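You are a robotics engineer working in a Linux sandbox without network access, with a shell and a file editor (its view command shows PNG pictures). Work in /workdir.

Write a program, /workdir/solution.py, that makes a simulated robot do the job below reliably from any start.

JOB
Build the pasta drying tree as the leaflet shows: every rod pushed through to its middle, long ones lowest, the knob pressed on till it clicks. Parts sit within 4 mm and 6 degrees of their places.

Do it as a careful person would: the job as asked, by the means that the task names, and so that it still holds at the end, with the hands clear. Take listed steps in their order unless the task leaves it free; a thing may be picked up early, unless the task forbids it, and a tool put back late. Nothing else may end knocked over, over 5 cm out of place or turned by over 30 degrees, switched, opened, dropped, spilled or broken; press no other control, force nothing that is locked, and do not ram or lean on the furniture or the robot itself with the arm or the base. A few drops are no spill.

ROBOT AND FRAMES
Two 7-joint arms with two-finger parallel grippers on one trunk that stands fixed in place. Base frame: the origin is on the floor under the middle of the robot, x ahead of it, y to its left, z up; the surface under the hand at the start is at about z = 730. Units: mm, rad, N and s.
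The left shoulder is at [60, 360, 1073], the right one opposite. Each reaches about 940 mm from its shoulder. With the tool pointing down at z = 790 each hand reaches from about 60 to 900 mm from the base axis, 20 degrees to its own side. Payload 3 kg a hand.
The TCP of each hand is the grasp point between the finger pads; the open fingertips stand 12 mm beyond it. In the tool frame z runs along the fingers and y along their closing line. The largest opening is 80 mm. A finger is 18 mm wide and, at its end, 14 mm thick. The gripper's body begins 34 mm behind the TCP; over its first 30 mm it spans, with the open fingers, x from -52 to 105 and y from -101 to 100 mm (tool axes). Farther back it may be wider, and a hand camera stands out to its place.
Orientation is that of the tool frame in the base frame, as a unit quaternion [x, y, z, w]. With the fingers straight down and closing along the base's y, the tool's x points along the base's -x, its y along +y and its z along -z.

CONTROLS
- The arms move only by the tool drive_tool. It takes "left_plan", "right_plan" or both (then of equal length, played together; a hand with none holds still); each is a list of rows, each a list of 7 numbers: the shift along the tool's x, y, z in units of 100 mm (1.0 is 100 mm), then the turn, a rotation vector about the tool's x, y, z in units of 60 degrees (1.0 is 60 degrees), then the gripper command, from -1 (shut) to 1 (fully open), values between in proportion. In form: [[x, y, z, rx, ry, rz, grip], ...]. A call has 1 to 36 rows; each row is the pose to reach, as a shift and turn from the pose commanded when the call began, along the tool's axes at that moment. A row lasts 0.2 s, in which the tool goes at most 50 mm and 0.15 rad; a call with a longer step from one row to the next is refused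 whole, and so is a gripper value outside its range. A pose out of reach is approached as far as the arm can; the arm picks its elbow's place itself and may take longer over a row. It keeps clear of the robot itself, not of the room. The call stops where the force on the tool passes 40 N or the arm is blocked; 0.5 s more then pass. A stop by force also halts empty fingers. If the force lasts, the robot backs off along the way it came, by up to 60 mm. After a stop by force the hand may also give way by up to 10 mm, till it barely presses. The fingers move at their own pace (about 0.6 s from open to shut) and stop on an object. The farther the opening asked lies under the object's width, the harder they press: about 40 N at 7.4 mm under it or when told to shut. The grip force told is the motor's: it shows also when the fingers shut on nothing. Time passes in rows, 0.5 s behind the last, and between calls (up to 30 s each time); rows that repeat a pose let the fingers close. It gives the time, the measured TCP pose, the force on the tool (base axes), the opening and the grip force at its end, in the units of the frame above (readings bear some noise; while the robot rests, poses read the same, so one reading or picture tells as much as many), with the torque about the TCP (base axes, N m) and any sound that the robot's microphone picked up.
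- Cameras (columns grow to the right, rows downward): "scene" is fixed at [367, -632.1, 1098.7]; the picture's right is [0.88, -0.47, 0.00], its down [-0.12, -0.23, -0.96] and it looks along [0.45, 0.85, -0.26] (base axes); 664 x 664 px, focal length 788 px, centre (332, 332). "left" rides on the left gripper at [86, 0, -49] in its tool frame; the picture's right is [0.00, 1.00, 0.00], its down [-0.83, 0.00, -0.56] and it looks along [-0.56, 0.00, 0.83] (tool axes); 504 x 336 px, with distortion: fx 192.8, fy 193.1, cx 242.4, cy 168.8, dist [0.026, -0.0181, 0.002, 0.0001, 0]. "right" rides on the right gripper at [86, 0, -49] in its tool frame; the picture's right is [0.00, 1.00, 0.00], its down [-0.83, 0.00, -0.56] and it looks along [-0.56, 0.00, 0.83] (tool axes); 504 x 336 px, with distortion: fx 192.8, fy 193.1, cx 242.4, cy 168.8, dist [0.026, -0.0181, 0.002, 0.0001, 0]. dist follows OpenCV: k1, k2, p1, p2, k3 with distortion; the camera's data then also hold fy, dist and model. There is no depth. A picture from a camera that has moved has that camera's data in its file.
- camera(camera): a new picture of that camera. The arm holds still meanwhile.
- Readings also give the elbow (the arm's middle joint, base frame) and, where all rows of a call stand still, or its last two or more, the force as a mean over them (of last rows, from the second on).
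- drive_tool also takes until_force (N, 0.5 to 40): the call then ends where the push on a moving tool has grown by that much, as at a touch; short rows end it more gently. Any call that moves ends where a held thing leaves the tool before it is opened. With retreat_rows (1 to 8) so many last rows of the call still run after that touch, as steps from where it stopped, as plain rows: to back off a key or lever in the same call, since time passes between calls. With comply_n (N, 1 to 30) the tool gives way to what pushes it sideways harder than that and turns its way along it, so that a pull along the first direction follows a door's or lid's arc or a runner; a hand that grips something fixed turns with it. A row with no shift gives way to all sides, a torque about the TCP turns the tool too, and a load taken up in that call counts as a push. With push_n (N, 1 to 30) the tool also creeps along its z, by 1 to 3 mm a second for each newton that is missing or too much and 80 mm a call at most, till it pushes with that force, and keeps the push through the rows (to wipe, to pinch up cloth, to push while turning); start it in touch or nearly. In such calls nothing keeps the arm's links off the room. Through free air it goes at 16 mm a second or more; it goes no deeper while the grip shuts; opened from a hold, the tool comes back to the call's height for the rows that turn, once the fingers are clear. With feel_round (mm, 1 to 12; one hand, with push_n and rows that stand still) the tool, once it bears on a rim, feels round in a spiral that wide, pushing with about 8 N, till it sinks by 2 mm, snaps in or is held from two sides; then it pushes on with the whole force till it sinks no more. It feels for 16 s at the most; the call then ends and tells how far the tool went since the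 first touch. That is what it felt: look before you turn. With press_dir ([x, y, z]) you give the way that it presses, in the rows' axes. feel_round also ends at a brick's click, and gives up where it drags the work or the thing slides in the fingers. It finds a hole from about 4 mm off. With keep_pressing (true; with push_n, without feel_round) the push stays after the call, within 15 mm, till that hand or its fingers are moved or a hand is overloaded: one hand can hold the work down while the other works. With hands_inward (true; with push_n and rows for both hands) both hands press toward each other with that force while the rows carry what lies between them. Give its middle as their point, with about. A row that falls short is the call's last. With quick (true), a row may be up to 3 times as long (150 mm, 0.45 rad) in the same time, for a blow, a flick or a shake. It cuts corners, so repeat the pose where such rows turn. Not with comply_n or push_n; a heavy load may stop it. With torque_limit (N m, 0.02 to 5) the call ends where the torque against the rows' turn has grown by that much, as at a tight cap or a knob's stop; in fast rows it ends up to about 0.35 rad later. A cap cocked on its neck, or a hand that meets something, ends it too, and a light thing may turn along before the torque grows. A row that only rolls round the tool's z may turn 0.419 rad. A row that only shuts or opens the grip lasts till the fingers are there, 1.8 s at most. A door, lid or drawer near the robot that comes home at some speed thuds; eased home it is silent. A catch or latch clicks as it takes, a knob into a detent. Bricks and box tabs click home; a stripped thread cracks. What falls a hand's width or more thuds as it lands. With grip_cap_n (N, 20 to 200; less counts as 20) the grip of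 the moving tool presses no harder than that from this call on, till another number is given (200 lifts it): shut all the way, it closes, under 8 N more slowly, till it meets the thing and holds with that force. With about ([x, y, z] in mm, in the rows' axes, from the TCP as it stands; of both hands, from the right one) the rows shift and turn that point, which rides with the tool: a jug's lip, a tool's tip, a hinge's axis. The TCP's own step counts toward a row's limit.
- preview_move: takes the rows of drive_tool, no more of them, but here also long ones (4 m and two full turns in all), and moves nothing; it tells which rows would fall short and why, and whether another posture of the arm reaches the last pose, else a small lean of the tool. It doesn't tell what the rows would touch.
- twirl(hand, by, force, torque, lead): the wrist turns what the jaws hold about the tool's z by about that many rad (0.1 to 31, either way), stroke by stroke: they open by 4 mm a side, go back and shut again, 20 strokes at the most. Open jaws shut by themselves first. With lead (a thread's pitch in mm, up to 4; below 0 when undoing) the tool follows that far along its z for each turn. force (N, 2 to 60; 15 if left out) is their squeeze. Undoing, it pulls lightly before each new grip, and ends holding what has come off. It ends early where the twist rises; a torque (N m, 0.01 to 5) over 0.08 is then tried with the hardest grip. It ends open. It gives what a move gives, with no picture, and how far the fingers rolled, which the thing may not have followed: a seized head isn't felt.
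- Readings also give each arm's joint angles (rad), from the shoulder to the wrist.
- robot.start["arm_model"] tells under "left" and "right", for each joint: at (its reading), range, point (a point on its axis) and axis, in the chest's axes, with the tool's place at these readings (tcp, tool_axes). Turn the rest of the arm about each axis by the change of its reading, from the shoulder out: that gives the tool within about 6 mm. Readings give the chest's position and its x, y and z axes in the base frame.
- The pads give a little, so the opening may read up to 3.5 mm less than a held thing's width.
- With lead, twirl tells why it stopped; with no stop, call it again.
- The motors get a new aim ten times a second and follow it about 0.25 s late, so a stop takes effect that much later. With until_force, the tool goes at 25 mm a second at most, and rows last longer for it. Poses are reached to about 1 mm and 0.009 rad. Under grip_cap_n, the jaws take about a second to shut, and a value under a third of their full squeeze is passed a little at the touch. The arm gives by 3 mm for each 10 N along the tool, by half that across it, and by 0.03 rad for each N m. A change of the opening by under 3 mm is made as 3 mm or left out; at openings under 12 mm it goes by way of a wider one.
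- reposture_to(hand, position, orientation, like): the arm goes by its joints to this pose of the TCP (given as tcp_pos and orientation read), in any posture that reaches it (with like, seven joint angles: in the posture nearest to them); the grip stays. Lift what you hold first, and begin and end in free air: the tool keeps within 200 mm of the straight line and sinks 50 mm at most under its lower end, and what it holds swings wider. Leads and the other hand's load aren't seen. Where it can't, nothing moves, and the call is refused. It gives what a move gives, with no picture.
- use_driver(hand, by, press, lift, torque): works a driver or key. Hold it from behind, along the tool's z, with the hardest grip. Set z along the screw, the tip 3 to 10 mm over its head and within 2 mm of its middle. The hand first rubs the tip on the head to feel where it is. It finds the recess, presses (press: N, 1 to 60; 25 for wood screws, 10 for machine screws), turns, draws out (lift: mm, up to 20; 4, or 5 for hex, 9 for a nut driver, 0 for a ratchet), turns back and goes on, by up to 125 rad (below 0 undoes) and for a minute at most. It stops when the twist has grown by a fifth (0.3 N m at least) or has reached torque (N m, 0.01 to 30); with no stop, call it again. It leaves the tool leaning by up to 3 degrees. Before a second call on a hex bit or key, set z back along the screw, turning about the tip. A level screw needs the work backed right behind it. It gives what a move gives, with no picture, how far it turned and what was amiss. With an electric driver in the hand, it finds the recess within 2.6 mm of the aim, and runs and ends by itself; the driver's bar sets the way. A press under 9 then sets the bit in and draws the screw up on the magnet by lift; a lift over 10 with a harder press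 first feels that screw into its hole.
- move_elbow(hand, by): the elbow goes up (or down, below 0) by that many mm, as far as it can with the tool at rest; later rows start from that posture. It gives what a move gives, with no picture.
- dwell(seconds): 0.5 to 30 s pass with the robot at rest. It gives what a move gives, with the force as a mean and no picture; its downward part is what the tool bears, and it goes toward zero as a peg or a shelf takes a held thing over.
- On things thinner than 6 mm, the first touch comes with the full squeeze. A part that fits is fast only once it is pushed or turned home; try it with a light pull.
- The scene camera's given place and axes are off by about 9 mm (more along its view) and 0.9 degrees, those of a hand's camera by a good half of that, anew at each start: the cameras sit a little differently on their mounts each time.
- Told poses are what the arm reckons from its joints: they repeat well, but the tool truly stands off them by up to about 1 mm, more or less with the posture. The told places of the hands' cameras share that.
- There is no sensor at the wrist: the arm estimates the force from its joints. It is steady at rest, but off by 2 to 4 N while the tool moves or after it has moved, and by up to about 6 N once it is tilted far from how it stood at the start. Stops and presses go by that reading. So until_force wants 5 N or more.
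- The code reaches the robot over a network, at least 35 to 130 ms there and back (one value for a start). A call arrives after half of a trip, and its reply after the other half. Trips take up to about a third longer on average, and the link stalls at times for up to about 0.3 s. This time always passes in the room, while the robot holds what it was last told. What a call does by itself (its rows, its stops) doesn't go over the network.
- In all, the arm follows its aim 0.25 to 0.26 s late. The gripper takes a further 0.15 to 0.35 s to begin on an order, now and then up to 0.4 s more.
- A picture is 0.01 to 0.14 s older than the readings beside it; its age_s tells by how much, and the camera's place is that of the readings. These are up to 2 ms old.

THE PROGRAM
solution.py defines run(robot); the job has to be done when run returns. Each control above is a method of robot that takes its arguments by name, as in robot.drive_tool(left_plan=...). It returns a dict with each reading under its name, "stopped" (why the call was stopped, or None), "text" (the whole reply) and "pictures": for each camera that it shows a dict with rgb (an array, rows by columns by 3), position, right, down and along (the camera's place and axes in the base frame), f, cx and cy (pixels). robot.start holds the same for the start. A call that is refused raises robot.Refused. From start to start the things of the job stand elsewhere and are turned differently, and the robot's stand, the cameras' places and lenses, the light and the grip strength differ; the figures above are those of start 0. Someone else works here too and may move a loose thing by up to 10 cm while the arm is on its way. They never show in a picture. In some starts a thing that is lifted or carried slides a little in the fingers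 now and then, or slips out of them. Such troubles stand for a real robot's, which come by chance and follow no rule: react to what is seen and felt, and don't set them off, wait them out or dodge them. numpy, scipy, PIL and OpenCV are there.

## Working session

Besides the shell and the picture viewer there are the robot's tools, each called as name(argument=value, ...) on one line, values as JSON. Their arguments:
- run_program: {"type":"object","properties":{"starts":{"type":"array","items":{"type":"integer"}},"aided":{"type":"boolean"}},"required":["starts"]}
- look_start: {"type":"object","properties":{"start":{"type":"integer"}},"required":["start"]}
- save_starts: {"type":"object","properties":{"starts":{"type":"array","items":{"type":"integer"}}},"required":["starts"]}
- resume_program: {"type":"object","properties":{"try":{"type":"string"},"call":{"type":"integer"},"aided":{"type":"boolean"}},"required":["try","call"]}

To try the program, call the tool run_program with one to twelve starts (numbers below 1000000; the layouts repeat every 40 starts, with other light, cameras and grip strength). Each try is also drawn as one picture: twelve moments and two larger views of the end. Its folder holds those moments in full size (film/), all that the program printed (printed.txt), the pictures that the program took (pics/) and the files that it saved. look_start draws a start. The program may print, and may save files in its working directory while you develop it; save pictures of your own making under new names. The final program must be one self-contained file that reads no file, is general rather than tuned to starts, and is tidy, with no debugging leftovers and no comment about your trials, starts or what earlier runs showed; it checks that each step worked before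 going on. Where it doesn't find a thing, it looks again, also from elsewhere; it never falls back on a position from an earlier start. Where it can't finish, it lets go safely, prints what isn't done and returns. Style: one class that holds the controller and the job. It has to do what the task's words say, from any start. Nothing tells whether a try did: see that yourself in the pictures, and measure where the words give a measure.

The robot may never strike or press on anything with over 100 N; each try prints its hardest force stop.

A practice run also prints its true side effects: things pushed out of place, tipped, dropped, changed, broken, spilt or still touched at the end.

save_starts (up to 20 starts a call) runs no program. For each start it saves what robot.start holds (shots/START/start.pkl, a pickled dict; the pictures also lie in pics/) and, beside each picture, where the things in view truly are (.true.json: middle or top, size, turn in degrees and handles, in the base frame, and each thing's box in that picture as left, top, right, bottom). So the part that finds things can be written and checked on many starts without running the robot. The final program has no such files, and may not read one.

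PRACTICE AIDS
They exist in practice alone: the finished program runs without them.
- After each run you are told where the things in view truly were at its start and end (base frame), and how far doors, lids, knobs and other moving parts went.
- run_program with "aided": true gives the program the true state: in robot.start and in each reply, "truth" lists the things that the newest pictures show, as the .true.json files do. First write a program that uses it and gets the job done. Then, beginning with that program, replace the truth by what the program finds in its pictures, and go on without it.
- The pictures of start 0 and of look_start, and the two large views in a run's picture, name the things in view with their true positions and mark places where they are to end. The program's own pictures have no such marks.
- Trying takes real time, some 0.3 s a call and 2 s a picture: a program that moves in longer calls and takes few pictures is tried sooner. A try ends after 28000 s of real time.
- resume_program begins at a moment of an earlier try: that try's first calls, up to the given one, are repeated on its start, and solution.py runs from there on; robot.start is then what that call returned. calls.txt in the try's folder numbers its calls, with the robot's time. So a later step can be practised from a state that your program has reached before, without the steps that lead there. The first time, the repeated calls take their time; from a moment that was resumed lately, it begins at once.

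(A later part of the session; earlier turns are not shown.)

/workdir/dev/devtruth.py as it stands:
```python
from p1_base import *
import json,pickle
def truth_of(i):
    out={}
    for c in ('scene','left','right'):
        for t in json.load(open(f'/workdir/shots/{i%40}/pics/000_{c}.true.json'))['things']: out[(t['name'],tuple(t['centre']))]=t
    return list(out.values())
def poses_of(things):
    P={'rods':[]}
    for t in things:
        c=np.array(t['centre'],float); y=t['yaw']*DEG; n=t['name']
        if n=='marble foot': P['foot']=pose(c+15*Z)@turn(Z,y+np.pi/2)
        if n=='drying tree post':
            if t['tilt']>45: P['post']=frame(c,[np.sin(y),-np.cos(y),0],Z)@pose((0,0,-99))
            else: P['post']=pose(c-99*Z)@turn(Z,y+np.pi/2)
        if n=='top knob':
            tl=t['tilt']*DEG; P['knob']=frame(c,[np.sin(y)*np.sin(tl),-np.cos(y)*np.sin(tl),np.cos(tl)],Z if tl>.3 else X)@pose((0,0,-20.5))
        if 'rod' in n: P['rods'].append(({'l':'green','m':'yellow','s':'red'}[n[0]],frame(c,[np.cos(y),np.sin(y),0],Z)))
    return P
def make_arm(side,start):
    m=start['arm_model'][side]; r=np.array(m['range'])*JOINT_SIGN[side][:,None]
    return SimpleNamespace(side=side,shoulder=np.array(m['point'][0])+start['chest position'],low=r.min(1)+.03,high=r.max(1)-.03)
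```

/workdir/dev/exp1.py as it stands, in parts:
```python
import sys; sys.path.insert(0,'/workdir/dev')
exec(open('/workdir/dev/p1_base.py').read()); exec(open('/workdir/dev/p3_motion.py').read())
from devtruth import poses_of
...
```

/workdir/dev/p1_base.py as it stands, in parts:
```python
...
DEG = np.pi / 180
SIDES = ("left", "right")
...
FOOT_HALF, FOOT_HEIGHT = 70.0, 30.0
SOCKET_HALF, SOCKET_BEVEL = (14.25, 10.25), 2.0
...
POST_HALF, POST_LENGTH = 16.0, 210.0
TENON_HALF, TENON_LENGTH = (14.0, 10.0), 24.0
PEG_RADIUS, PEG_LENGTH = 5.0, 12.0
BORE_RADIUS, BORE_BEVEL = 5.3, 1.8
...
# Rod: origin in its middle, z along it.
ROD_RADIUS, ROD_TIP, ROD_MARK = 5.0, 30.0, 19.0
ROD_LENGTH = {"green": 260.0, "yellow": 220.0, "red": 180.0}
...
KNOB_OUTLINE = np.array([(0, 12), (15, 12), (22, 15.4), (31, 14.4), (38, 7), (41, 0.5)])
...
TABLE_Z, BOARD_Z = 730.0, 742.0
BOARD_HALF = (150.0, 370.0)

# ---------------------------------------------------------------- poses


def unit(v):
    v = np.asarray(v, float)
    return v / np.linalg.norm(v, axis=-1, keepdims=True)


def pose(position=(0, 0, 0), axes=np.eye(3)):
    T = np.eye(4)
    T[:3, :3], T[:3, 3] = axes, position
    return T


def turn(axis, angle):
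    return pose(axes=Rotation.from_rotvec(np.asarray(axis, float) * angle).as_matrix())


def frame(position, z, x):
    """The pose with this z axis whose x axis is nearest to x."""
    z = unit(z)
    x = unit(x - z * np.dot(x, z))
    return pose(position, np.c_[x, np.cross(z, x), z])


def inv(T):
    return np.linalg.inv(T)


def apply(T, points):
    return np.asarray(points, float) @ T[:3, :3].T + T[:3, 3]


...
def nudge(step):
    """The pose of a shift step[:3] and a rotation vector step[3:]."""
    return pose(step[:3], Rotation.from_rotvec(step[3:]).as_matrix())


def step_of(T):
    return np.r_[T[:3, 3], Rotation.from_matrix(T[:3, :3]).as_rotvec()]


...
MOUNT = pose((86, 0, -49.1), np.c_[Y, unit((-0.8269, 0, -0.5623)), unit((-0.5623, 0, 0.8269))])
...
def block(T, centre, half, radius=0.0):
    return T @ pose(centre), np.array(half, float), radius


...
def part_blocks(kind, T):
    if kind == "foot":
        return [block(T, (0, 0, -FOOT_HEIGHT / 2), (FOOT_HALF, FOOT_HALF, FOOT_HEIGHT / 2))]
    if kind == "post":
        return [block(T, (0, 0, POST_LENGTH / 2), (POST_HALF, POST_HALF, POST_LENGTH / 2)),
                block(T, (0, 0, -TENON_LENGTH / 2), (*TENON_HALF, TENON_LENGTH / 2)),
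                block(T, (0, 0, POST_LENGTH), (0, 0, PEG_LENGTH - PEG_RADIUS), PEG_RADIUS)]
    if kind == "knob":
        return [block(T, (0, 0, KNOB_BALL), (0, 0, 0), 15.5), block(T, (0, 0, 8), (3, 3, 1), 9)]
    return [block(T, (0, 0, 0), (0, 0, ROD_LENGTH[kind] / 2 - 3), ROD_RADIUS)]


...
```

View /workdir/dev/v/a.png

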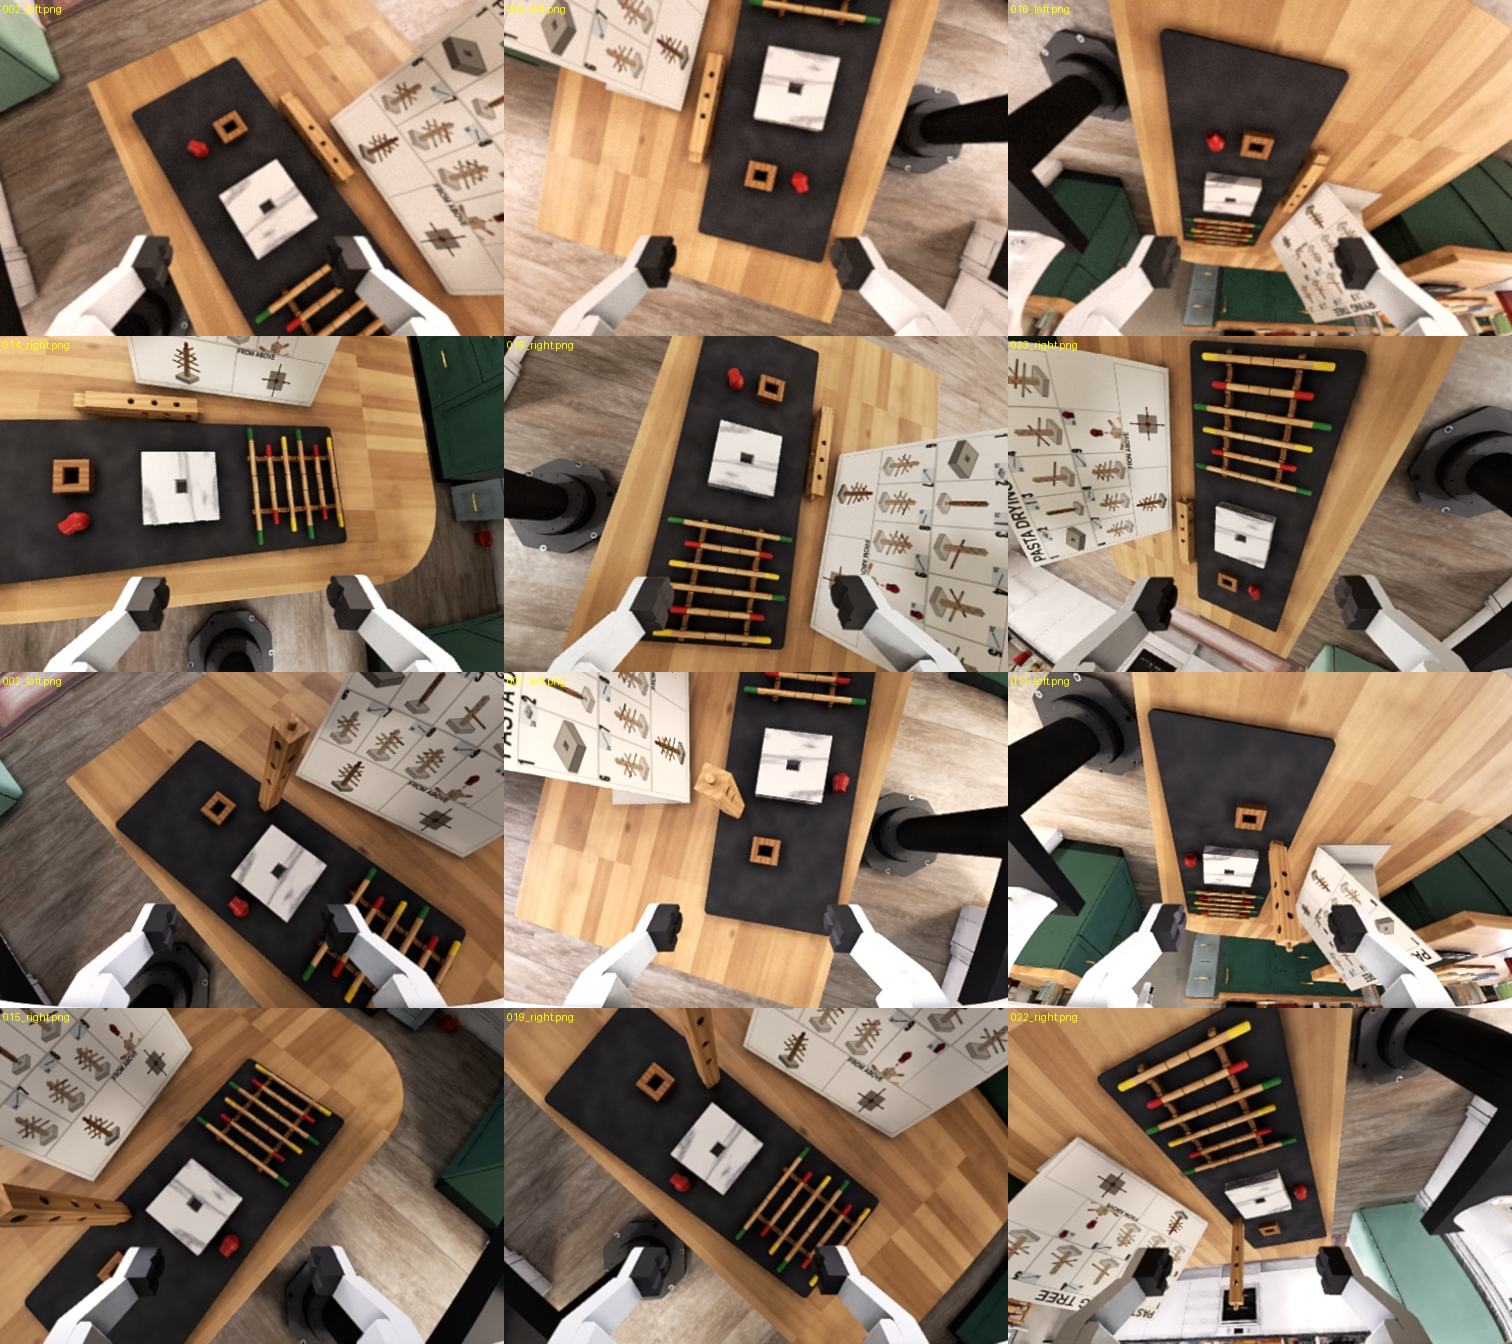

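```bash
cd /workdir
cat > dev/p2_vision.py <<'EOF'


# ---------------------------------------------------------------- edge models
# An edge sample is a row: point, tangent, the normals of the two faces that meet there, the way out
# of its tone, its tone, and whether it also shows when both faces do.
TONES = ("wood", "white", "dark", "red", "green", "yellow")


def samples(point, tangent, face_a, face_b, tone, sharp, out=None):
    vectors = np.broadcast_arrays(point, tangent, face_a, face_b, np.add(face_a, face_b) if out is None else out)
    rows = np.concatenate(vectors, -1).reshape(-1, 15)
    return np.c_[rows, np.tile((TONES.index(tone), sharp), (len(rows), 1))]


def box_edges(centre, half, tone, spacing, trim=1.5, sharp=True):
    rows = []
    for k, a, b in itertools.product(range(3), (-1, 1), (-1, 1)):
        along, face_a, face_b = np.roll(np.eye(3), -k, 0) * ((1,), (a,), (b,))
        if half[k] > trim:
            run = np.linspace(trim - half[k], half[k] - trim, int(2 * half[k] / spacing) + 2)
            rows.append(samples(centre + (face_a + face_b) * half + run[:, None] * along, along, face_a, face_b, tone, sharp))
    return np.vstack(rows)


def ring(count, offset=0.0):
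    angles = (np.arange(count) + offset) * 2 * np.pi / count
    return np.c_[np.cos(angles), np.sin(angles), np.zeros(count)]


def turned_edges(outline, tones, spacing):
    """Edges of a turned piece; its outline (z, radius) has one tone for each stretch."""
    outline = np.array(outline, float)
    slopes = unit(np.diff(outline, axis=0))
    faces = [lambda out, s=s: out * s[0] - Z * s[1] for s in slopes]
    rows, out, coarse = [], ring(36), ring(24)
    for k, tone in enumerate(tones):
        count = max(int((outline[k + 1, 0] - outline[k, 0]) / spacing + 0.5), 0)
        for share in (np.arange(count) + 0.5) / max(count, 1):
            z, radius = outline[k] + share * (outline[k + 1] - outline[k])
            rows.append(samples(out * radius + z * Z, Z * slopes[k, 0] + out * slopes[k, 1],
                                faces[k](ring(36, -0.5)), faces[k](ring(36, 0.5)), tone, False))
        if k and np.cross(np.r_[slopes[k - 1], 0], np.r_[slopes[k], 0])[2] < 0:
            rows.append(samples(coarse * outline[k, 1] + outline[k, 0] * Z, np.cross(Z, coarse),
                                faces[k - 1](coarse), faces[k](coarse), tone, False))
    return np.vstack(rows)


def bore_mouths():
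    """Poses of the twelve bore mouths on the post, z out of the face."""
    return [frame(height * Z + side * POST_HALF * np.eye(3)[axis], side * np.eye(3)[axis], Z)
            for height, axis, _ in BORES for side in (1, -1)]


def edges_of(kind):
    out = ring(16)
    if kind == "board":
        return box_edges(-Z * (BOARD_Z - TABLE_Z) / 2, (*BOARD_HALF, (BOARD_Z - TABLE_Z) / 2), "dark", 12, 20, False)
    if kind == "leaflet":
        sheet = box_edges(Z * LEAFLET_SIZE[1] / 2, (0.2, LEAFLET_SIZE[0] / 2, LEAFLET_SIZE[1] / 2), "white", 12, 5, False)
        sheet[:, :15] = (sheet[:, :15].reshape(-1, 3) @ turn(Y, LEAFLET_LEAN)[:3, :3].T).reshape(-1, 15)
        return sheet
    if kind == "foot":
        rim = box_edges(0 * Z, (*np.add(SOCKET_HALF, SOCKET_BEVEL), 0), "white", 2, 2)
        rim = rim[rim[:, 8] + rim[:, 11] > 0]
        return np.r_[box_edges(-Z * FOOT_HEIGHT / 2, (FOOT_HALF, FOOT_HALF, FOOT_HEIGHT / 2), "white", 4, 3, False),
                     samples(rim[:, :3], rim[:, 3:6], Z, Z, "white", True, Z - rim[:, 12:15])]
    if kind == "post":
        peg = [(POST_LENGTH + 1, PEG_RADIUS), (POST_LENGTH + PEG_LENGTH - 1.2, PEG_RADIUS),
               (POST_LENGTH + PEG_LENGTH, PEG_RADIUS - 1.2), (POST_LENGTH + PEG_LENGTH, 0)]
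        rows = [box_edges(Z * POST_LENGTH / 2, (POST_HALF, POST_HALF, POST_LENGTH / 2), "wood", 4),
                turned_edges(peg, ["wood"] * 3, 3)]
        tenon = box_edges(-Z * TENON_LENGTH / 2, (*TENON_HALF, TENON_LENGTH / 2), "wood", 3, 2.5, False)
        rows.append(tenon[tenon[:, 2] < -1])
        for mouth in bore_mouths():
            axes = mouth[:3, :3].T
            rows.append(samples(apply(mouth, out * BORE_RADIUS - Z * BORE_BEVEL), np.cross(Z, out) @ axes,
                                axes[2], axes[2], "dark", True, out @ axes))
        return np.vstack(rows)
    if kind == "knob":
        return turned_edges([(0, 0), *KNOB_OUTLINE], ["red"] * len(KNOB_OUTLINE), 2.5)
    end, tip = ROD_LENGTH[kind] / 2, ROD_LENGTH[kind] / 2 - ROD_TIP
    half = [(tip, ROD_RADIUS), (end - ROD_BEVEL, ROD_RADIUS), (end, ROD_RADIUS - ROD_BEVEL), (end, 0)]
    outline = [(-z, radius) for z, radius in half[::-1]] + half
    return np.vstack([turned_edges(outline, [kind] * 3 + ["wood"] + [kind] * 3, 5)]
                     + [samples(ring(24) * ROD_RADIUS + side * tip * Z, np.cross(Z, ring(24)), ring(24), ring(24), kind, True, -side * Z)
                        for side in (1, -1)])


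EDGES = {kind: edges_of(kind) for kind in ("board", "leaflet", "foot", "post", "knob", *ROD_LENGTH)}

# ---------------------------------------------------------------- pictures
# Whatever a fit may move is a node with a pose. A chain of nodes leads from the base frame to a camera
# or to a part; a "stand" is a hand at the time of a picture.


def ramp(value, low, high):
    return np.clip((value - low) / (high - low), 0, 1)


def tones_of(rgb):
    """How much each pixel looks like each of the TONES."""
    hue, saturation, value = cv2.split(cv2.cvtColor(cv2.GaussianBlur(rgb, (0, 0), 0.7) / 255, cv2.COLOR_RGB2HSV))
    hue = (hue + 60) % 360 - 60
    lit = ramp(value, 0.06, 0.12)
    return np.dstack([
        ramp(hue, 10, 18) * ramp(hue, 52, 44) * ramp(saturation, 0.12, 0.28) * lit,
        ramp(saturation, 0.36, 0.22) * ramp(value, 0.28, 0.5),
        ramp(value, 0.5, 0.3),
        ramp(hue, -35, -20) * ramp(hue, 16, 9) * ramp(saturation, 0.35, 0.55) * lit,
        ramp(hue, 70, 90) * ramp(hue, 170, 150) * ramp(saturation, 0.2, 0.38) * lit,
        ramp(hue, 38, 44) * ramp(hue, 75, 65) * ramp(saturation, 0.45, 0.62) * ramp(value, 0.15, 0.3)]).astype(np.float32)


def make_view(picture, chain, stands, screens):
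    rgb = np.asarray(picture["rgb"], np.float32)
    return SimpleNamespace(rgb=rgb, tones=tones_of(rgb), chain=chain, stands=stands, screens=screens,
                           focal=np.array((picture["f"], picture.get("fy", picture["f"]))),
                           centre=np.array((picture["cx"], picture["cy"])), dist=np.array(picture.get("dist", [0.0] * 5)))


def told_pose(picture):
    return frame(picture["position"], picture["along"], np.array(picture["right"]))


def end_of(chain):
    return np.linalg.multi_dot([np.eye(4), np.eye(4)] + [node.pose for node in chain])


def chain_of(part, view):
    return [part] if part.hand is None else [view.stands[part.hand.side], part]


def project(view, points):
    """Pixels of points in the base frame, and which of them are in the picture."""
    local = apply(inv(end_of(view.chain)), points)
    x, y = np.moveaxis(np.clip(local[..., :2] / np.maximum(local[..., 2:], 1), -2, 2), -1, 0)
    k1, k2, p1, p2, k3 = view.dist
    r2 = x * x + y * y
    radial = 1 + r2 * (k1 + r2 * (k2 + r2 * k3))
    pixels = view.centre + view.focal * np.stack([x * radial + 2 * p1 * x * y + p2 * (r2 + 2 * x * x),
                                                  y * radial + 2 * p2 * x * y + p1 * (r2 + 2 * y * y)], -1)
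    inside = (local[..., 2] > 15) & (r2 < 2.7) & (pixels > 2).all(-1) & (pixels < np.array(view.rgb.shape[1::-1]) - 3).all(-1)
    return pixels, inside


def rays_of(view, pixels):
    lens = np.array([(view.focal[0], 0, view.centre[0]), (0, view.focal[1], view.centre[1]), Z])
    flat = cv2.undistortPoints(np.reshape(pixels, (-1, 1, 2)).astype(float), lens, view.dist)[:, 0]
    return unit(np.c_[flat, np.ones(len(flat))]) @ end_of(view.chain)[:3, :3].T


def read(image, pixels):
    """The image's values at a two-dimensional array of pixels."""
    return cv2.remap(image, pixels.astype(np.float32), None, cv2.INTER_LINEAR, borderMode=cv2.BORDER_REPLICATE)


def hidden(eye, points, blocks):
    """Which points lie in or behind the blocks."""
    covered = np.zeros(points.shape[:-1], bool)
    for T, half, radius in blocks:
        start, way = (eye - T[:3, 3]) @ T[:3, :3], (points - eye) @ T[:3, :3] + 1e-9
        if (abs(start) > half + radius).any():
            a, b = (-half - radius - start) / way, (half + radius - start) / way
            enter, leave = np.minimum(a, b).max(-1), np.maximum(a, b).min(-1)
            covered |= (enter < leave) & (enter < 1) & (leave > 0)
    return covered


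def showing(view, part, scenery):
    """Which edge samples of a part the view should show; the other parts of the scenery may hide them."""
    T, eye = end_of(chain_of(part, view)), end_of(view.chain)[:3, 3]
    edges = EDGES[part.kind]
    sight = unit(apply(inv(T), eye) - edges[:, :3])
    facing_a, facing_b = (sight * edges[:, 6:9]).sum(1), (sight * edges[:, 9:12]).sum(1)
    outline = (facing_a > 0) != (facing_b > 0)
    chosen = (outline | ((edges[:, 16] > 0) & (np.minimum(facing_a, facing_b) > 0.3))) & (abs((sight * edges[:, 3:6]).sum(1)) < 0.997)
    edges, outline = edges[chosen], outline[chosen]
    points = apply(T, edges[:, :3])
    screens = list(view.screens)
    if part.kind == "post":
        screens.append(block(T, (0, 0, POST_LENGTH / 2), (POST_HALF - 3.2, POST_HALF - 0.1, POST_LENGTH / 2 - 0.1)))
        screens.append(block(T, (0, 0, POST_LENGTH / 2), (POST_HALF - 0.1, POST_HALF - 3.2, POST_LENGTH / 2 - 0.1)))
    for other in scenery:
        if other is not part and other.kind != "board":
            screens += [(B, half, radius + 0.8) for B, half, radius in part_blocks(other.kind, end_of(chain_of(other, view)))]
    own = 2 * (part.kind == "post")
    body = edges[:, 15] == TONES.index("dark") if own else np.zeros(len(edges), bool)
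    mine = screens[len(view.screens):len(view.screens) + own]
    rest = screens[:len(view.screens)] + screens[len(view.screens) + own:]
    seen = project(view, points)[1] & ~hidden(eye, points, rest) & (body | ~hidden(eye, points, mine))
    return edges[seen], outline[seen]


def match_edges(view, part, edges, outline, reach):
    """For each edge sample: its point, how its pixel moves across the edge with that point, how far off
    the picture's edge is (pixels), and how clear that edge is (0 to 1)."""
    T = end_of(chain_of(part, view))
    points = apply(T, edges[:, :3])
    pixels = project(view, points)[0]
    slope = np.stack([project(view, points + 0.05 * axis)[0] - pixels for axis in np.eye(3)], -1) / 0.05
    along = unit(np.einsum("nij,nj->ni", slope, edges[:, 3:6] @ T[:3, :3].T) + 1e-9)
    across = along[:, ::-1] * (1, -1)
    across *= np.sign(np.einsum("ni,nij,nj->n", across, slope, edges[:, 12:15] @ T[:3, :3].T) + 1e-12)[:, None]
    offsets = np.arange(-int(2 * reach) - 7, int(2 * reach) + 8) / 2
    line = pixels[:, None] + offsets[:, None] * across[:, None]
    colour = sum(read(view.rgb, line + shift * along[:, None]) for shift in (-1, 0, 1)) / 3
    change = np.linalg.norm(ndimage.gaussian_filter1d(colour, 1.2, axis=1, order=1), axis=-1) * 2 / np.sqrt(3)
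    tone = np.take_along_axis(read(view.tones, line), edges[:, 15, None, None].astype(int), 2)[..., 0]
    inner, outer = np.roll(tone, 3, 1), np.roll(tone, -3, 1)
    plain = np.isin(edges[:, 15], (TONES.index("wood"), TONES.index("white")))[:, None]
    clear = change / (change + 8) * (0.15 + 0.85 * inner) * (1 - np.where(plain, 0.35, 0.7) * outer)
    peak = (change >= np.roll(change, 1, 1)) & (change > np.roll(change, -1, 1)) & (abs(offsets) <= reach + 0.5)
    best = np.argmax(peak * clear * np.exp(-0.5 * (offsets / reach) ** 2), 1).clip(1, len(offsets) - 2)
    rows = np.arange(len(best))
    before, here, after = (change[rows, best + k] for k in (-1, 0, 1))
    off = offsets[best] + 0.25 * np.clip((after - before) / np.maximum(2 * here - before - after, 1e-6), -1, 1)
    return points, np.einsum("ni,nij->nj", across, slope), off, clear[rows, best] * peak[rows, best]


def fit(views, parts, free, scenery=(), reaches=(6, 4, 2.5, 1.5, 1.5)):
    """Moves the free nodes till the parts' edges lie on those of the views.

    free pairs each node with how far it may shift along and turn about its parent's axes.
    """
    means = [getattr(node, "told", node.pose) for node, _ in free]
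    weights = np.concatenate([np.asarray(leeway, float) ** -2 for _, leeway in free])
    slot = {id(node): 6 * k for k, (node, _) in enumerate(free)}
    for reach in reaches:
        rows, misses, clarity = [np.zeros((0, len(weights)))], [[]], [[]]
        for view, part in itertools.product(views, parts):
            edges, outline = showing(view, part, scenery)
            if not len(edges):
                continue
            points, slope, off, clear = match_edges(view, part, edges, outline, reach)
            J = np.zeros((len(points), len(weights)))
            for sign, chain in ((1, chain_of(part, view)), (-1, view.chain)):
                for k, node in enumerate(chain):
                    if id(node) in slot:
                        axes, pivot = end_of(chain[:k])[:3, :3], end_of(chain[:k + 1])[:3, 3]
                        J[:, slot[id(node)]:slot[id(node)] + 6] += sign * np.c_[slope @ axes, np.cross(points - pivot, slope) @ axes]
            rows.append(J), misses.append(off), clarity.append(clear)
        J, off, clear = np.vstack(rows), np.concatenate(misses), np.concatenate(clarity)
        drift = np.concatenate([np.r_[node.pose[:3, 3] - mean[:3, 3], step_of(node.pose @ inv(mean))[3:]]
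                                for (node, _), mean in zip(free, means)])
        step = np.zeros(len(weights))
        for width in (reach, reach / 2, reach / 3, reach / 3):
            weight = clear / (1 + ((off - J @ step) / width) ** 2) ** 2 / width
            step = np.linalg.solve(J.T @ (J * weight[:, None]) + np.diag(weights), J.T @ (weight * off) - weights * drift)
        for (node, _), move in zip(free, step.reshape(-1, 6)):
            node.pose = pose(node.pose[:3, 3] + move[:3], nudge(move)[:3, :3] @ node.pose[:3, :3])


def support(views, part, scenery=(), reach=1.0):
    """How well the views bear out a part's pose (0 to 1), and by how many edge samples."""
    clarity = [[]]
    for view in views:
        edges, outline = showing(view, part, scenery)
        if len(edges):
            off, clear = match_edges(view, part, edges, outline, 1.5 * reach)[2:]
            clarity.append(clear * np.exp(-0.5 * (off / reach) ** 2))
    clarity = np.concatenate(clarity)
    return clarity.sum() / (len(clarity) + 10), len(clarity)
EOF
python3 - <<'EOF'
s=open('/workdir/dev/p1_base.py').read()
s=s.replace("ROD_RADIUS, ROD_TIP, ROD_MARK = 5.0, 30.0, 19.0","ROD_RADIUS, ROD_TIP, ROD_BEVEL = 5.0, 30.0, 1.5")
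s=s.replace("BOARD_HALF = (150.0, 370.0)\n","""BOARD_HALF = (150.0, 370.0)
# Leaflet: origin in the middle of its lower edge, x away from the reader.
LEAFLET_SIZE, LEAFLET_LEAN = (420.0, 297.0), 27 * DEG
""")
s=s.replace("""    if kind == "post":
        return [block(T, (0, 0, POST_LENGTH / 2), (POST_HALF""","""    if kind == "leaflet":
        return [block(T @ turn(Y, LEAFLET_LEAN), (1, 0, LEAFLET_SIZE[1] / 2), (1, LEAFLET_SIZE[0] / 2, LEAFLET_SIZE[1] / 2))]
    if kind == "post":
        return [block(T, (0, 0, POST_LENGTH / 2), (POST_HALF""")
open('/workdir/dev/p1_base.py','w').write(s)
EOF
cat > dev/vis.py <<'EOF'
import sys,pickle,time; sys.path.insert(0,'/workdir/dev')
for f in ('p1_base','p2_vision'): exec(open(f'/workdir/dev/{f}.py').read())
from devtruth import poses_of, truth_of
np.set_printoptions(precision=2,suppress=True,linewidth=200)
def finger_screens(T,w):
    out=[]
    for s in (1,-1):
        out+=[block(T,(0,s*(w/2+7),2),(9,7,10),1.5), block(T@pose((0,s*(w/2+10),-6))@turn(X,s*25*DEG),(0,0,-16),(10.5,6,18),1.5)]
    return out
def views_from(entries,mounts=None):
    """entries: (name,picture,readings)"""
    mounts=mounts if mounts is not None else {}
    views=[]
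    for name,p,r in entries:
        C=told_pose(p)
        stands={s:SimpleNamespace(pose=pose(r[s+'_tcp_pos'],Rotation.from_quat(r[s+'_orientation']).as_matrix())) for s in SIDES}
        if name=='scene':
            chain=[mounts.setdefault(name,SimpleNamespace(pose=C,told=C))]
        else:
            stands[name].pose=C@inv(MOUNT); chain=[stands[name],mounts.setdefault(name,SimpleNamespace(pose=MOUNT,told=MOUNT))]
        for s in stands.values(): s.told=s.pose
        scr=[]
        for s in SIDES:
            T=stands[s].pose; scr+=finger_screens(T,r[s+'_gripper_width'])
            if s!=name: scr+=[block(T,(0,0,-80),(32,102,46)),block(T,(70,0,-70),(40,22,22)),block(T,(0,0,-200),(60,60,90))]
        v=make_view(p,chain,stands,scr); v.name=name; views.append(v)
    return views,mounts
def survey(run):
    start,truth=pickle.load(open(f'/workdir/runs/{run}/start.pkl','rb')); log=pickle.load(open(f'/workdir/runs/{run}/log.pkl','rb'))
    E=[(c,start['pictures'][c],start) for c in SIDES]+[(e[0],e[1]['pictures'][e[0]],e[2]) for e in log]
    return (*views_from(E),truth)
def P_(kind,T): return SimpleNamespace(kind=kind,pose=T,hand=None)
def overlay(view,parts,scale=3,box=None,scenery=None,screens=False):
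    im=cv2.resize(view.rgb.astype(np.uint8),None,fx=scale,fy=scale,interpolation=cv2.INTER_CUBIC); allp=[]
    for part in parts:
        e,o=showing(view,part,parts if scenery is None else scenery)
        if not len(e): continue
        pts,sl,off,cl=match_edges(view,part,e,o,1.5); px=project(view,pts)[0]; allp.append(px)
        for p,f,c in zip(px,off,cl):
            cv2.circle(im,tuple(np.round(((p+.5)*scale-.5)*16).astype(int)),16,(0,255,255) if c>.25 and abs(f)<.7 else (255,0,255),-1,cv2.LINE_AA,4)
    if screens:
        yy,xx=np.mgrid[0:view.rgb.shape[0]:2,0:view.rgb.shape[1]:2]; eye=end_of(view.chain)[:3,3]
        h=hidden(eye,eye+900*rays_of(view,np.stack([xx,yy],-1)),view.screens).reshape(xx.shape)
        for x,y in zip(xx[h],yy[h]): im[y*scale,x*scale]=(255,0,0)
    if box=='auto' and allp:
        a=np.vstack(allp); lo=np.maximum(a.min(0)-10,0).astype(int)*scale; hi=(a.max(0)+10).astype(int)*scale; im=im[lo[1]:hi[1],lo[0]:hi[0]]
    return im
def sheet(name,ims,cols=2,cell=None):
    if cell: ims=[cv2.resize(i,None,fx=min(cell[0]/i.shape[1],cell[1]/i.shape[0]),fy=min(cell[0]/i.shape[1],cell[1]/i.shape[0]),interpolation=cv2.INTER_AREA) for i in ims]
    h=max(i.shape[0] for i in ims); w=max(i.shape[1] for i in ims); W=np.zeros((h*((len(ims)+cols-1)//cols),w*cols,3),np.uint8)
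    for k,i in enumerate(ims): W[k//cols*h:k//cols*h+i.shape[0],k%cols*w:k%cols*w+i.shape[1]]=i
    cv2.imwrite(f'/workdir/dev/v/{name}.png',W[...,::-1])
EOF
cat > dev/t1.py <<'EOF'
exec(open('/workdir/dev/vis.py').read())
views,mounts,truth=survey('015_start0'); P=poses_of(truth); F=P['foot']
foot=P_('foot',F); board=P_('board',F@pose((0,-10,-30))); rods=[P_(k,T) for k,T in P['rods']]
t=time.time()
flat=(8,8,.05,1e-4,1e-4,.05)
cams=[(m,[6]*3+[.012]*3) for m in mounts.values()]
fit(views,[foot,board],[(foot,flat),(board,flat)]+cams,[foot],(12,10,8,6,4,3,2))
stands=[(v.chain[0],[.6]*3+[.002]*3) for v in views if v.name!='scene']
fit(views,[foot,board]+rods,[(foot,flat),(board,flat)]+cams+stands+[(r,(3,3,1,.01,.01,.03)) for r in rods],[foot]+rods,(3,2,1.5,1.5))
print(time.time()-t)
for k,m in mounts.items(): print(k,step_of(inv(m.told)@m.pose)*[1,1,1,57,57,57])
for s,_ in stands: print(step_of(inv(s.told)@s.pose)*[1,1,1,1e3,1e3,1e3])
print(step_of(foot.pose),F[:3,3],step_of(inv(foot.pose)@board.pose))
for r in rods: print(r.kind,apply(inv(foot.pose),r.pose[:3,3]),support(views,r,[foot]+rods))
print(support(views,foot),support(views,board))
sheet('a',[overlay(v,[foot,board]+rods,2,screens=True) for v in (views[0],views[3],views[5],views[7])])
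EOF
python3 dev/t1.py
```

```text
0.7581415176391602
left [-1.3   1.67 -0.22  0.47 -0.41 -0.32]
right [-1.39 -1.88  2.28 -0.02 -0.32  0.61]
scene [ 5.7   9.06  2.08 -0.06 -0.12  0.71]
[-0.03  0.26  0.53 -0.54  0.27 -0.81]
[ 0.15 -0.27  0.33  1.24 -0.73  0.31]
[ 0.2  -0.14  0.18  0.82  1.5   0.43]
[-0.3  -0.23 -0.36  0.31 -1.9   0.13]
[ 0.11  0.09 -0.35 -0.35  0.37  0.21]
[-0.32 -0.2  -0.03 -0.11 -0.24 -0.1 ]
[-0.36  0.   -0.18 -0.2  -0.45  0.09]
[ 0.53  0.46 -0.09 -0.99  1.39  0.03]
[759.74 196.75 772.12   0.    -0.     0.05] [757. 196. 772.] [  0.02 -10.7  -30.22  -0.     0.     0.  ]
green [  -0.51 -275.88  -12.99] (np.float64(0.47295363635396465), 973)
green [  -0.61 -155.38  -12.94] (np.float64(0.4888168253142132), 1184)
yellow [  -0.21 -355.98  -13.05] (np.float64(0.46182130868330085), 897)
yellow [  -0.21 -235.56  -12.99] (np.float64(0.5308054129758385), 906)
red [  -0.53 -195.63  -12.91] (np.float64(0.45382022422227253), 847)
red [  -0.4  -315.92  -12.96] (np.float64(0.4378770188897825), 790)
(np.float64(0.6350679758055392), 2052) (np.float64(0.5945608575667982), 1358)
```

View /workdir/dev/v/a.png

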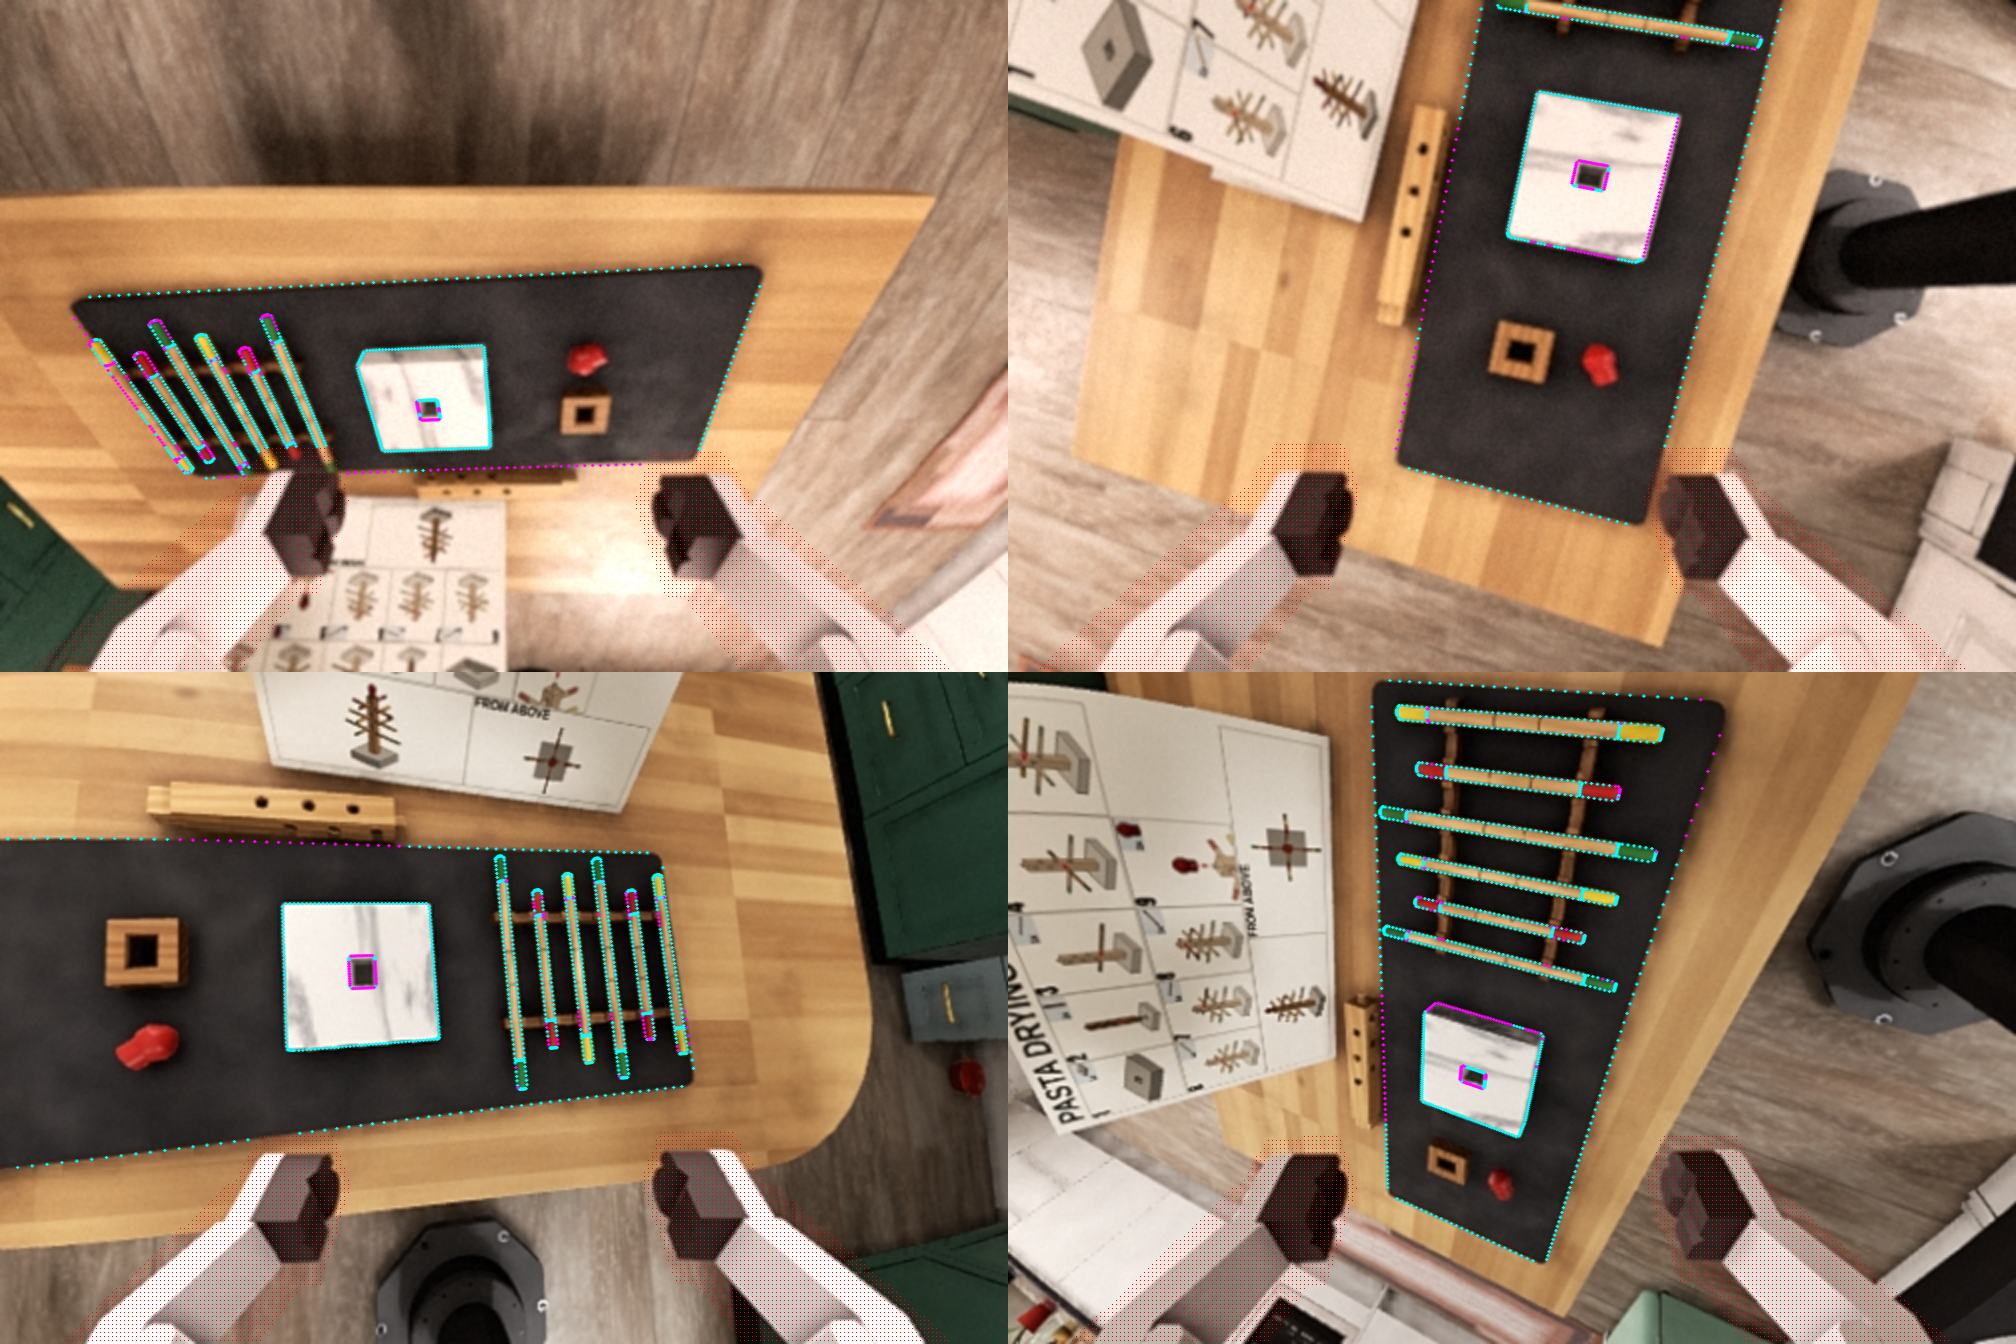

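```bash
cd /workdir; python3 - <<'EOF'
s=open('/workdir/dev/p2_vision.py').read()
old=s[s.index("def showing("):s.index("def match_edges(")]
new='''def showing(view, part, scenery):
    """The edge samples of a part that the view should show; other parts of the scenery may hide some."""
    T, eye = end_of(chain_of(part, view)), end_of(view.chain)[:3, 3]
    edges = EDGES[part.kind]
    sight = apply(inv(T), eye) - edges[:, :3]
    distance = np.linalg.norm(sight, axis=1)
    facing = np.einsum("nfk,nk->nf", edges[:, 6:12].reshape(-1, 2, 3), sight) / distance[:, None]
    front = facing > 0
    thin = (front & (facing * 30 * view.focal[0] < 4 * distance[:, None])).any(1)
    painted = (edges[:, 6:9] == edges[:, 9:12]).all(1)
    chosen = np.where(edges[:, 16] > 0, front.any(1) & ~thin, front[:, 0] != front[:, 1]) & ~(painted & (facing[:, 0] < 0.3))
    chosen &= abs((sight * edges[:, 3:6]).sum(1)) < 0.998 * distance
    edges, painted = edges[chosen], painted[chosen]
    points = apply(T, edges[:, :3])
    screens = view.screens + [(B, half, radius + 0.8) for other in scenery if other is not part and other.kind != "board"
                              for B, half, radius in part_blocks(other.kind, end_of(chain_of(other, view)))]
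    seen = project(view, points)[1] & ~hidden(eye, points, screens)
    if part.kind == "post":
        seen &= painted | ~hidden(eye, points, [(*part_blocks("post", T)[0][:2], -0.1)])
    return edges[seen]


'''
s=s.replace(old,new).replace("edges, outline = showing","edges = showing").replace("edges, outline, reach","edges, reach").replace("edges, outline, 1.5","edges, 1.5")
s=s.replace('"white", 4, 3, False),','"white", 4, 3),')
open('/workdir/dev/p2_vision.py','w').write(s)
s=open('/workdir/dev/vis.py').read()
s=s.replace("e,o=showing","e=showing").replace("part,e,o,1.5","part,e,1.5")
open('/workdir/dev/vis.py','w').write(s)
EOF
cat > dev/t1.py <<'EOF'
exec(open('/workdir/dev/vis.py').read())
for run in ('015_start0','015_start3'):
 for gamma in (1,1.5,2.2):
  for useboard in (0,1):
    views,mounts,truth=survey(run); P=poses_of(truth); F=P['foot']
    for v in views: v.rgb=255*(v.rgb/255)**gamma
    foot=P_('foot',F); board=P_('board',F@pose((0,-10,-30))); rods=[P_(k,T) for k,T in P['rods']]
    flat=(8,8,.05,1e-4,1e-4,.05)
    cams=[(m,[6]*3+[.012]*3) for m in mounts.values()]
    fit(views,[foot,board],[(foot,flat),(board,flat)]+cams,[foot],(12,10,8,6,4,3,2))
    stands=[(v.chain[0],[.6]*3+[.002]*3) for v in views if v.name!='scene']
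    fit(views,[foot]+[board]*useboard+rods,[(foot,flat),(board,flat)]+cams+stands+[(r,(3,3,1,.01,.01,.03)) for r in rods],[foot]+rods,(3,2,1.5,1.5))
    out={}
    for v in views:
        for p in [foot,board]+rods:
            e=showing(v,p,[foot]+rods)
            if not len(e): continue
            _,_,off,cl=match_edges(v,p,e,1.5)
            for row,o,c in zip(e,off,cl):
                key=(v.name,'rod' if p in rods[:0] or p.kind in ROD_LENGTH and row[15]==0 else p.kind if p.kind in('foot','board') else 'x')
                if c>.25 and not (p.kind=='foot' and (row[2]<-1 or abs(row[:2]).max()<30)): out.setdefault(key,[]).append(o)
    print(run,gamma,useboard,'foot err',foot.pose[:3,3]-F[:3,3],'rod err',np.mean([r.pose[:3,3]-T[:3,3] for r,(k,T) in zip(rods,P['rods'])],0),' '.join(f'{k[0][0]}-{k[1]} {np.median(o):.2f}' for k,o in sorted(out.items()) if k[1]!='x'))
    print('      ',[step_of(inv(m.told)@m.pose)*[1,1,1,57,57,57] for m in mounts.values()][:2])
EOF
python3 dev/t1.py
```

```text
015_start0 1 0 foot err [2.09 0.54 0.08] rod err [ 2.1   0.54 -0.17] l-board -0.98 l-foot 0.11 l-rod -0.01 r-board -0.32 r-foot 0.10 r-rod -0.02 s-board -0.53 s-foot -0.04 s-rod -0.03
       [array([-2.17,  0.6 ,  4.26,  0.37, -0.3 , -0.41]), array([-1.05, -1.26,  4.  ,  0.05, -0.34,  0.49])]
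015_start0 1 1 foot err [2.71 0.5  0.11] rod err [ 1.86 -0.63  0.32] l-board -0.16 l-foot 0.20 l-rod -0.00 r-board -0.07 r-foot 0.18 r-rod -0.01 s-board -0.24 s-foot 0.14 s-rod -0.03
       [array([-0.85,  2.1 , -0.39,  0.51, -0.45, -0.34]), array([-1.38, -1.75,  2.29, -0.01, -0.32,  0.59])]
015_start0 1.5 0 foot err [2.12 0.74 0.06] rod err [ 1.8  -0.26  0.16] l-board -0.50 l-foot 0.02 l-rod -0.23 r-board 0.09 r-foot 0.07 r-rod -0.22 s-board -0.33 s-foot -0.06 s-rod -0.03
       [array([-2.39,  0.48,  1.43,  0.36, -0.28, -0.36]), array([-1.27, -1.16,  2.08,  0.05, -0.34,  0.53])]
015_start0 1.5 1 foot err [2.12 0.6  0.09] rod err [ 1.68 -0.55  0.17] l-board -0.17 l-foot 0.10 l-rod -0.21 r-board 0.04 r-foot 0.08 r-rod -0.21 s-board -0.16 s-foot 0.06 s-rod -0.03
       [array([-2.33,  0.94, -0.1 ,  0.4 , -0.3 , -0.35]), array([-1.38, -1.7 ,  2.04, -0.01, -0.32,  0.57])]
015_start0 2.2 0 foot err [2.1  0.78 0.02] rod err [ 1.51 -0.9   0.22] l-board 0.17 l-foot -0.02 l-rod -0.38 r-board 0.44 r-foot 0.02 r-rod -0.38 s-board -0.09 s-foot -0.08 s-rod -0.03
       [array([-3.34,  0.41, -1.16,  0.36, -0.18, -0.29]), array([-1.2 , -1.12,  0.61,  0.04, -0.35,  0.57])]
015_start0 2.2 1 foot err [1.92 0.54 0.02] rod err [ 1.63 -0.54 -0.08] l-board -0.00 l-foot -0.09 l-rod -0.34 r-board 0.16 r-foot -0.02 r-rod -0.39 s-board -0.10 s-foot -0.03 s-rod -0.03
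       [array([-3.32,  0.69, -0.03,  0.37, -0.21, -0.37]), array([-1.21, -1.48,  1.98,  0.01, -0.33,  0.56])]
015_start3 1 0 foot err [-0.02  0.42  0.04] rod err [-0.27  0.77  0.07] l-board -0.56 l-foot 0.06 l-rod -0.14 r-board -0.48 r-foot 0.12 r-rod -0.03 s-board -0.65 s-foot 0.02 s-rod -0.11
       [array([-3.09,  0.51, -7.89,  0.72, -0.01, -0.08]), array([ 2.72, -4.16, -6.93,  0.17,  0.68,  0.29])]
015_start3 1 1 foot err [0.36 0.59 0.1 ] rod err [-0.12  0.26  0.49] l-board -0.16 l-foot 0.17 l-rod -0.13 r-board -0.15 r-foot 0.23 r-rod -0.03 s-board -0.29 s-foot 0.17 s-rod -0.11
       [array([ -2.96,   0.53, -10.1 ,   0.7 ,  -0.03,  -0.07]), array([ 3.17, -4.83, -8.33,  0.08,  0.59,  0.27])]
015_start3 1.5 0 foot err [-0.1   0.64 -0.01] rod err [-0.3   0.13  0.21] l-board -0.06 l-foot 0.04 l-rod -0.30 r-board -0.01 r-foot 0.07 r-rod -0.24 s-board -0.42 s-foot 0.01 s-rod -0.07
       [array([-3.23,  0.84, -9.95,  0.75, -0.01, -0.06]), array([ 2.66, -4.2 , -8.81,  0.16,  0.67,  0.3 ])]
015_start3 1.5 1 foot err [0.03 0.65 0.02] rod err [-0.02  0.14  0.2 ] l-board -0.05 l-foot 0.04 l-rod -0.28 r-board 0.00 r-foot 0.10 r-rod -0.25 s-board -0.21 s-foot 0.11 s-rod -0.08
       [array([-3.43,  0.32, -9.93,  0.68,  0.01, -0.1 ]), array([ 2.72, -4.56, -8.69,  0.12,  0.65,  0.28])]
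015_start3 2.2 0 foot err [-0.16  0.64 -0.05] rod err [-0.48 -0.48  0.09] l-board 0.46 l-foot -0.01 l-rod -0.42 r-board 0.44 r-foot 0.03 r-rod -0.42 s-board -0.10 s-foot 0.01 s-rod -0.03
       [array([ -3.41,   1.17, -12.01,   0.77,  -0.01,  -0.02]), array([  3.18,  -4.43, -10.41,   0.13,   0.6 ,   0.34])]
015_start3 2.2 1 foot err [-0.18  0.5  -0.07] rod err [-0.05  0.05 -0.13] l-board 0.04 l-foot -0.09 l-rod -0.43 r-board 0.15 r-foot -0.06 r-rod -0.44 s-board -0.12 s-foot 0.05 s-rod -0.02
       [array([-3.88,  0.57, -9.65,  0.7 ,  0.05, -0.11]), array([ 2.5 , -4.25, -8.74,  0.15,  0.69,  0.3 ])]
```

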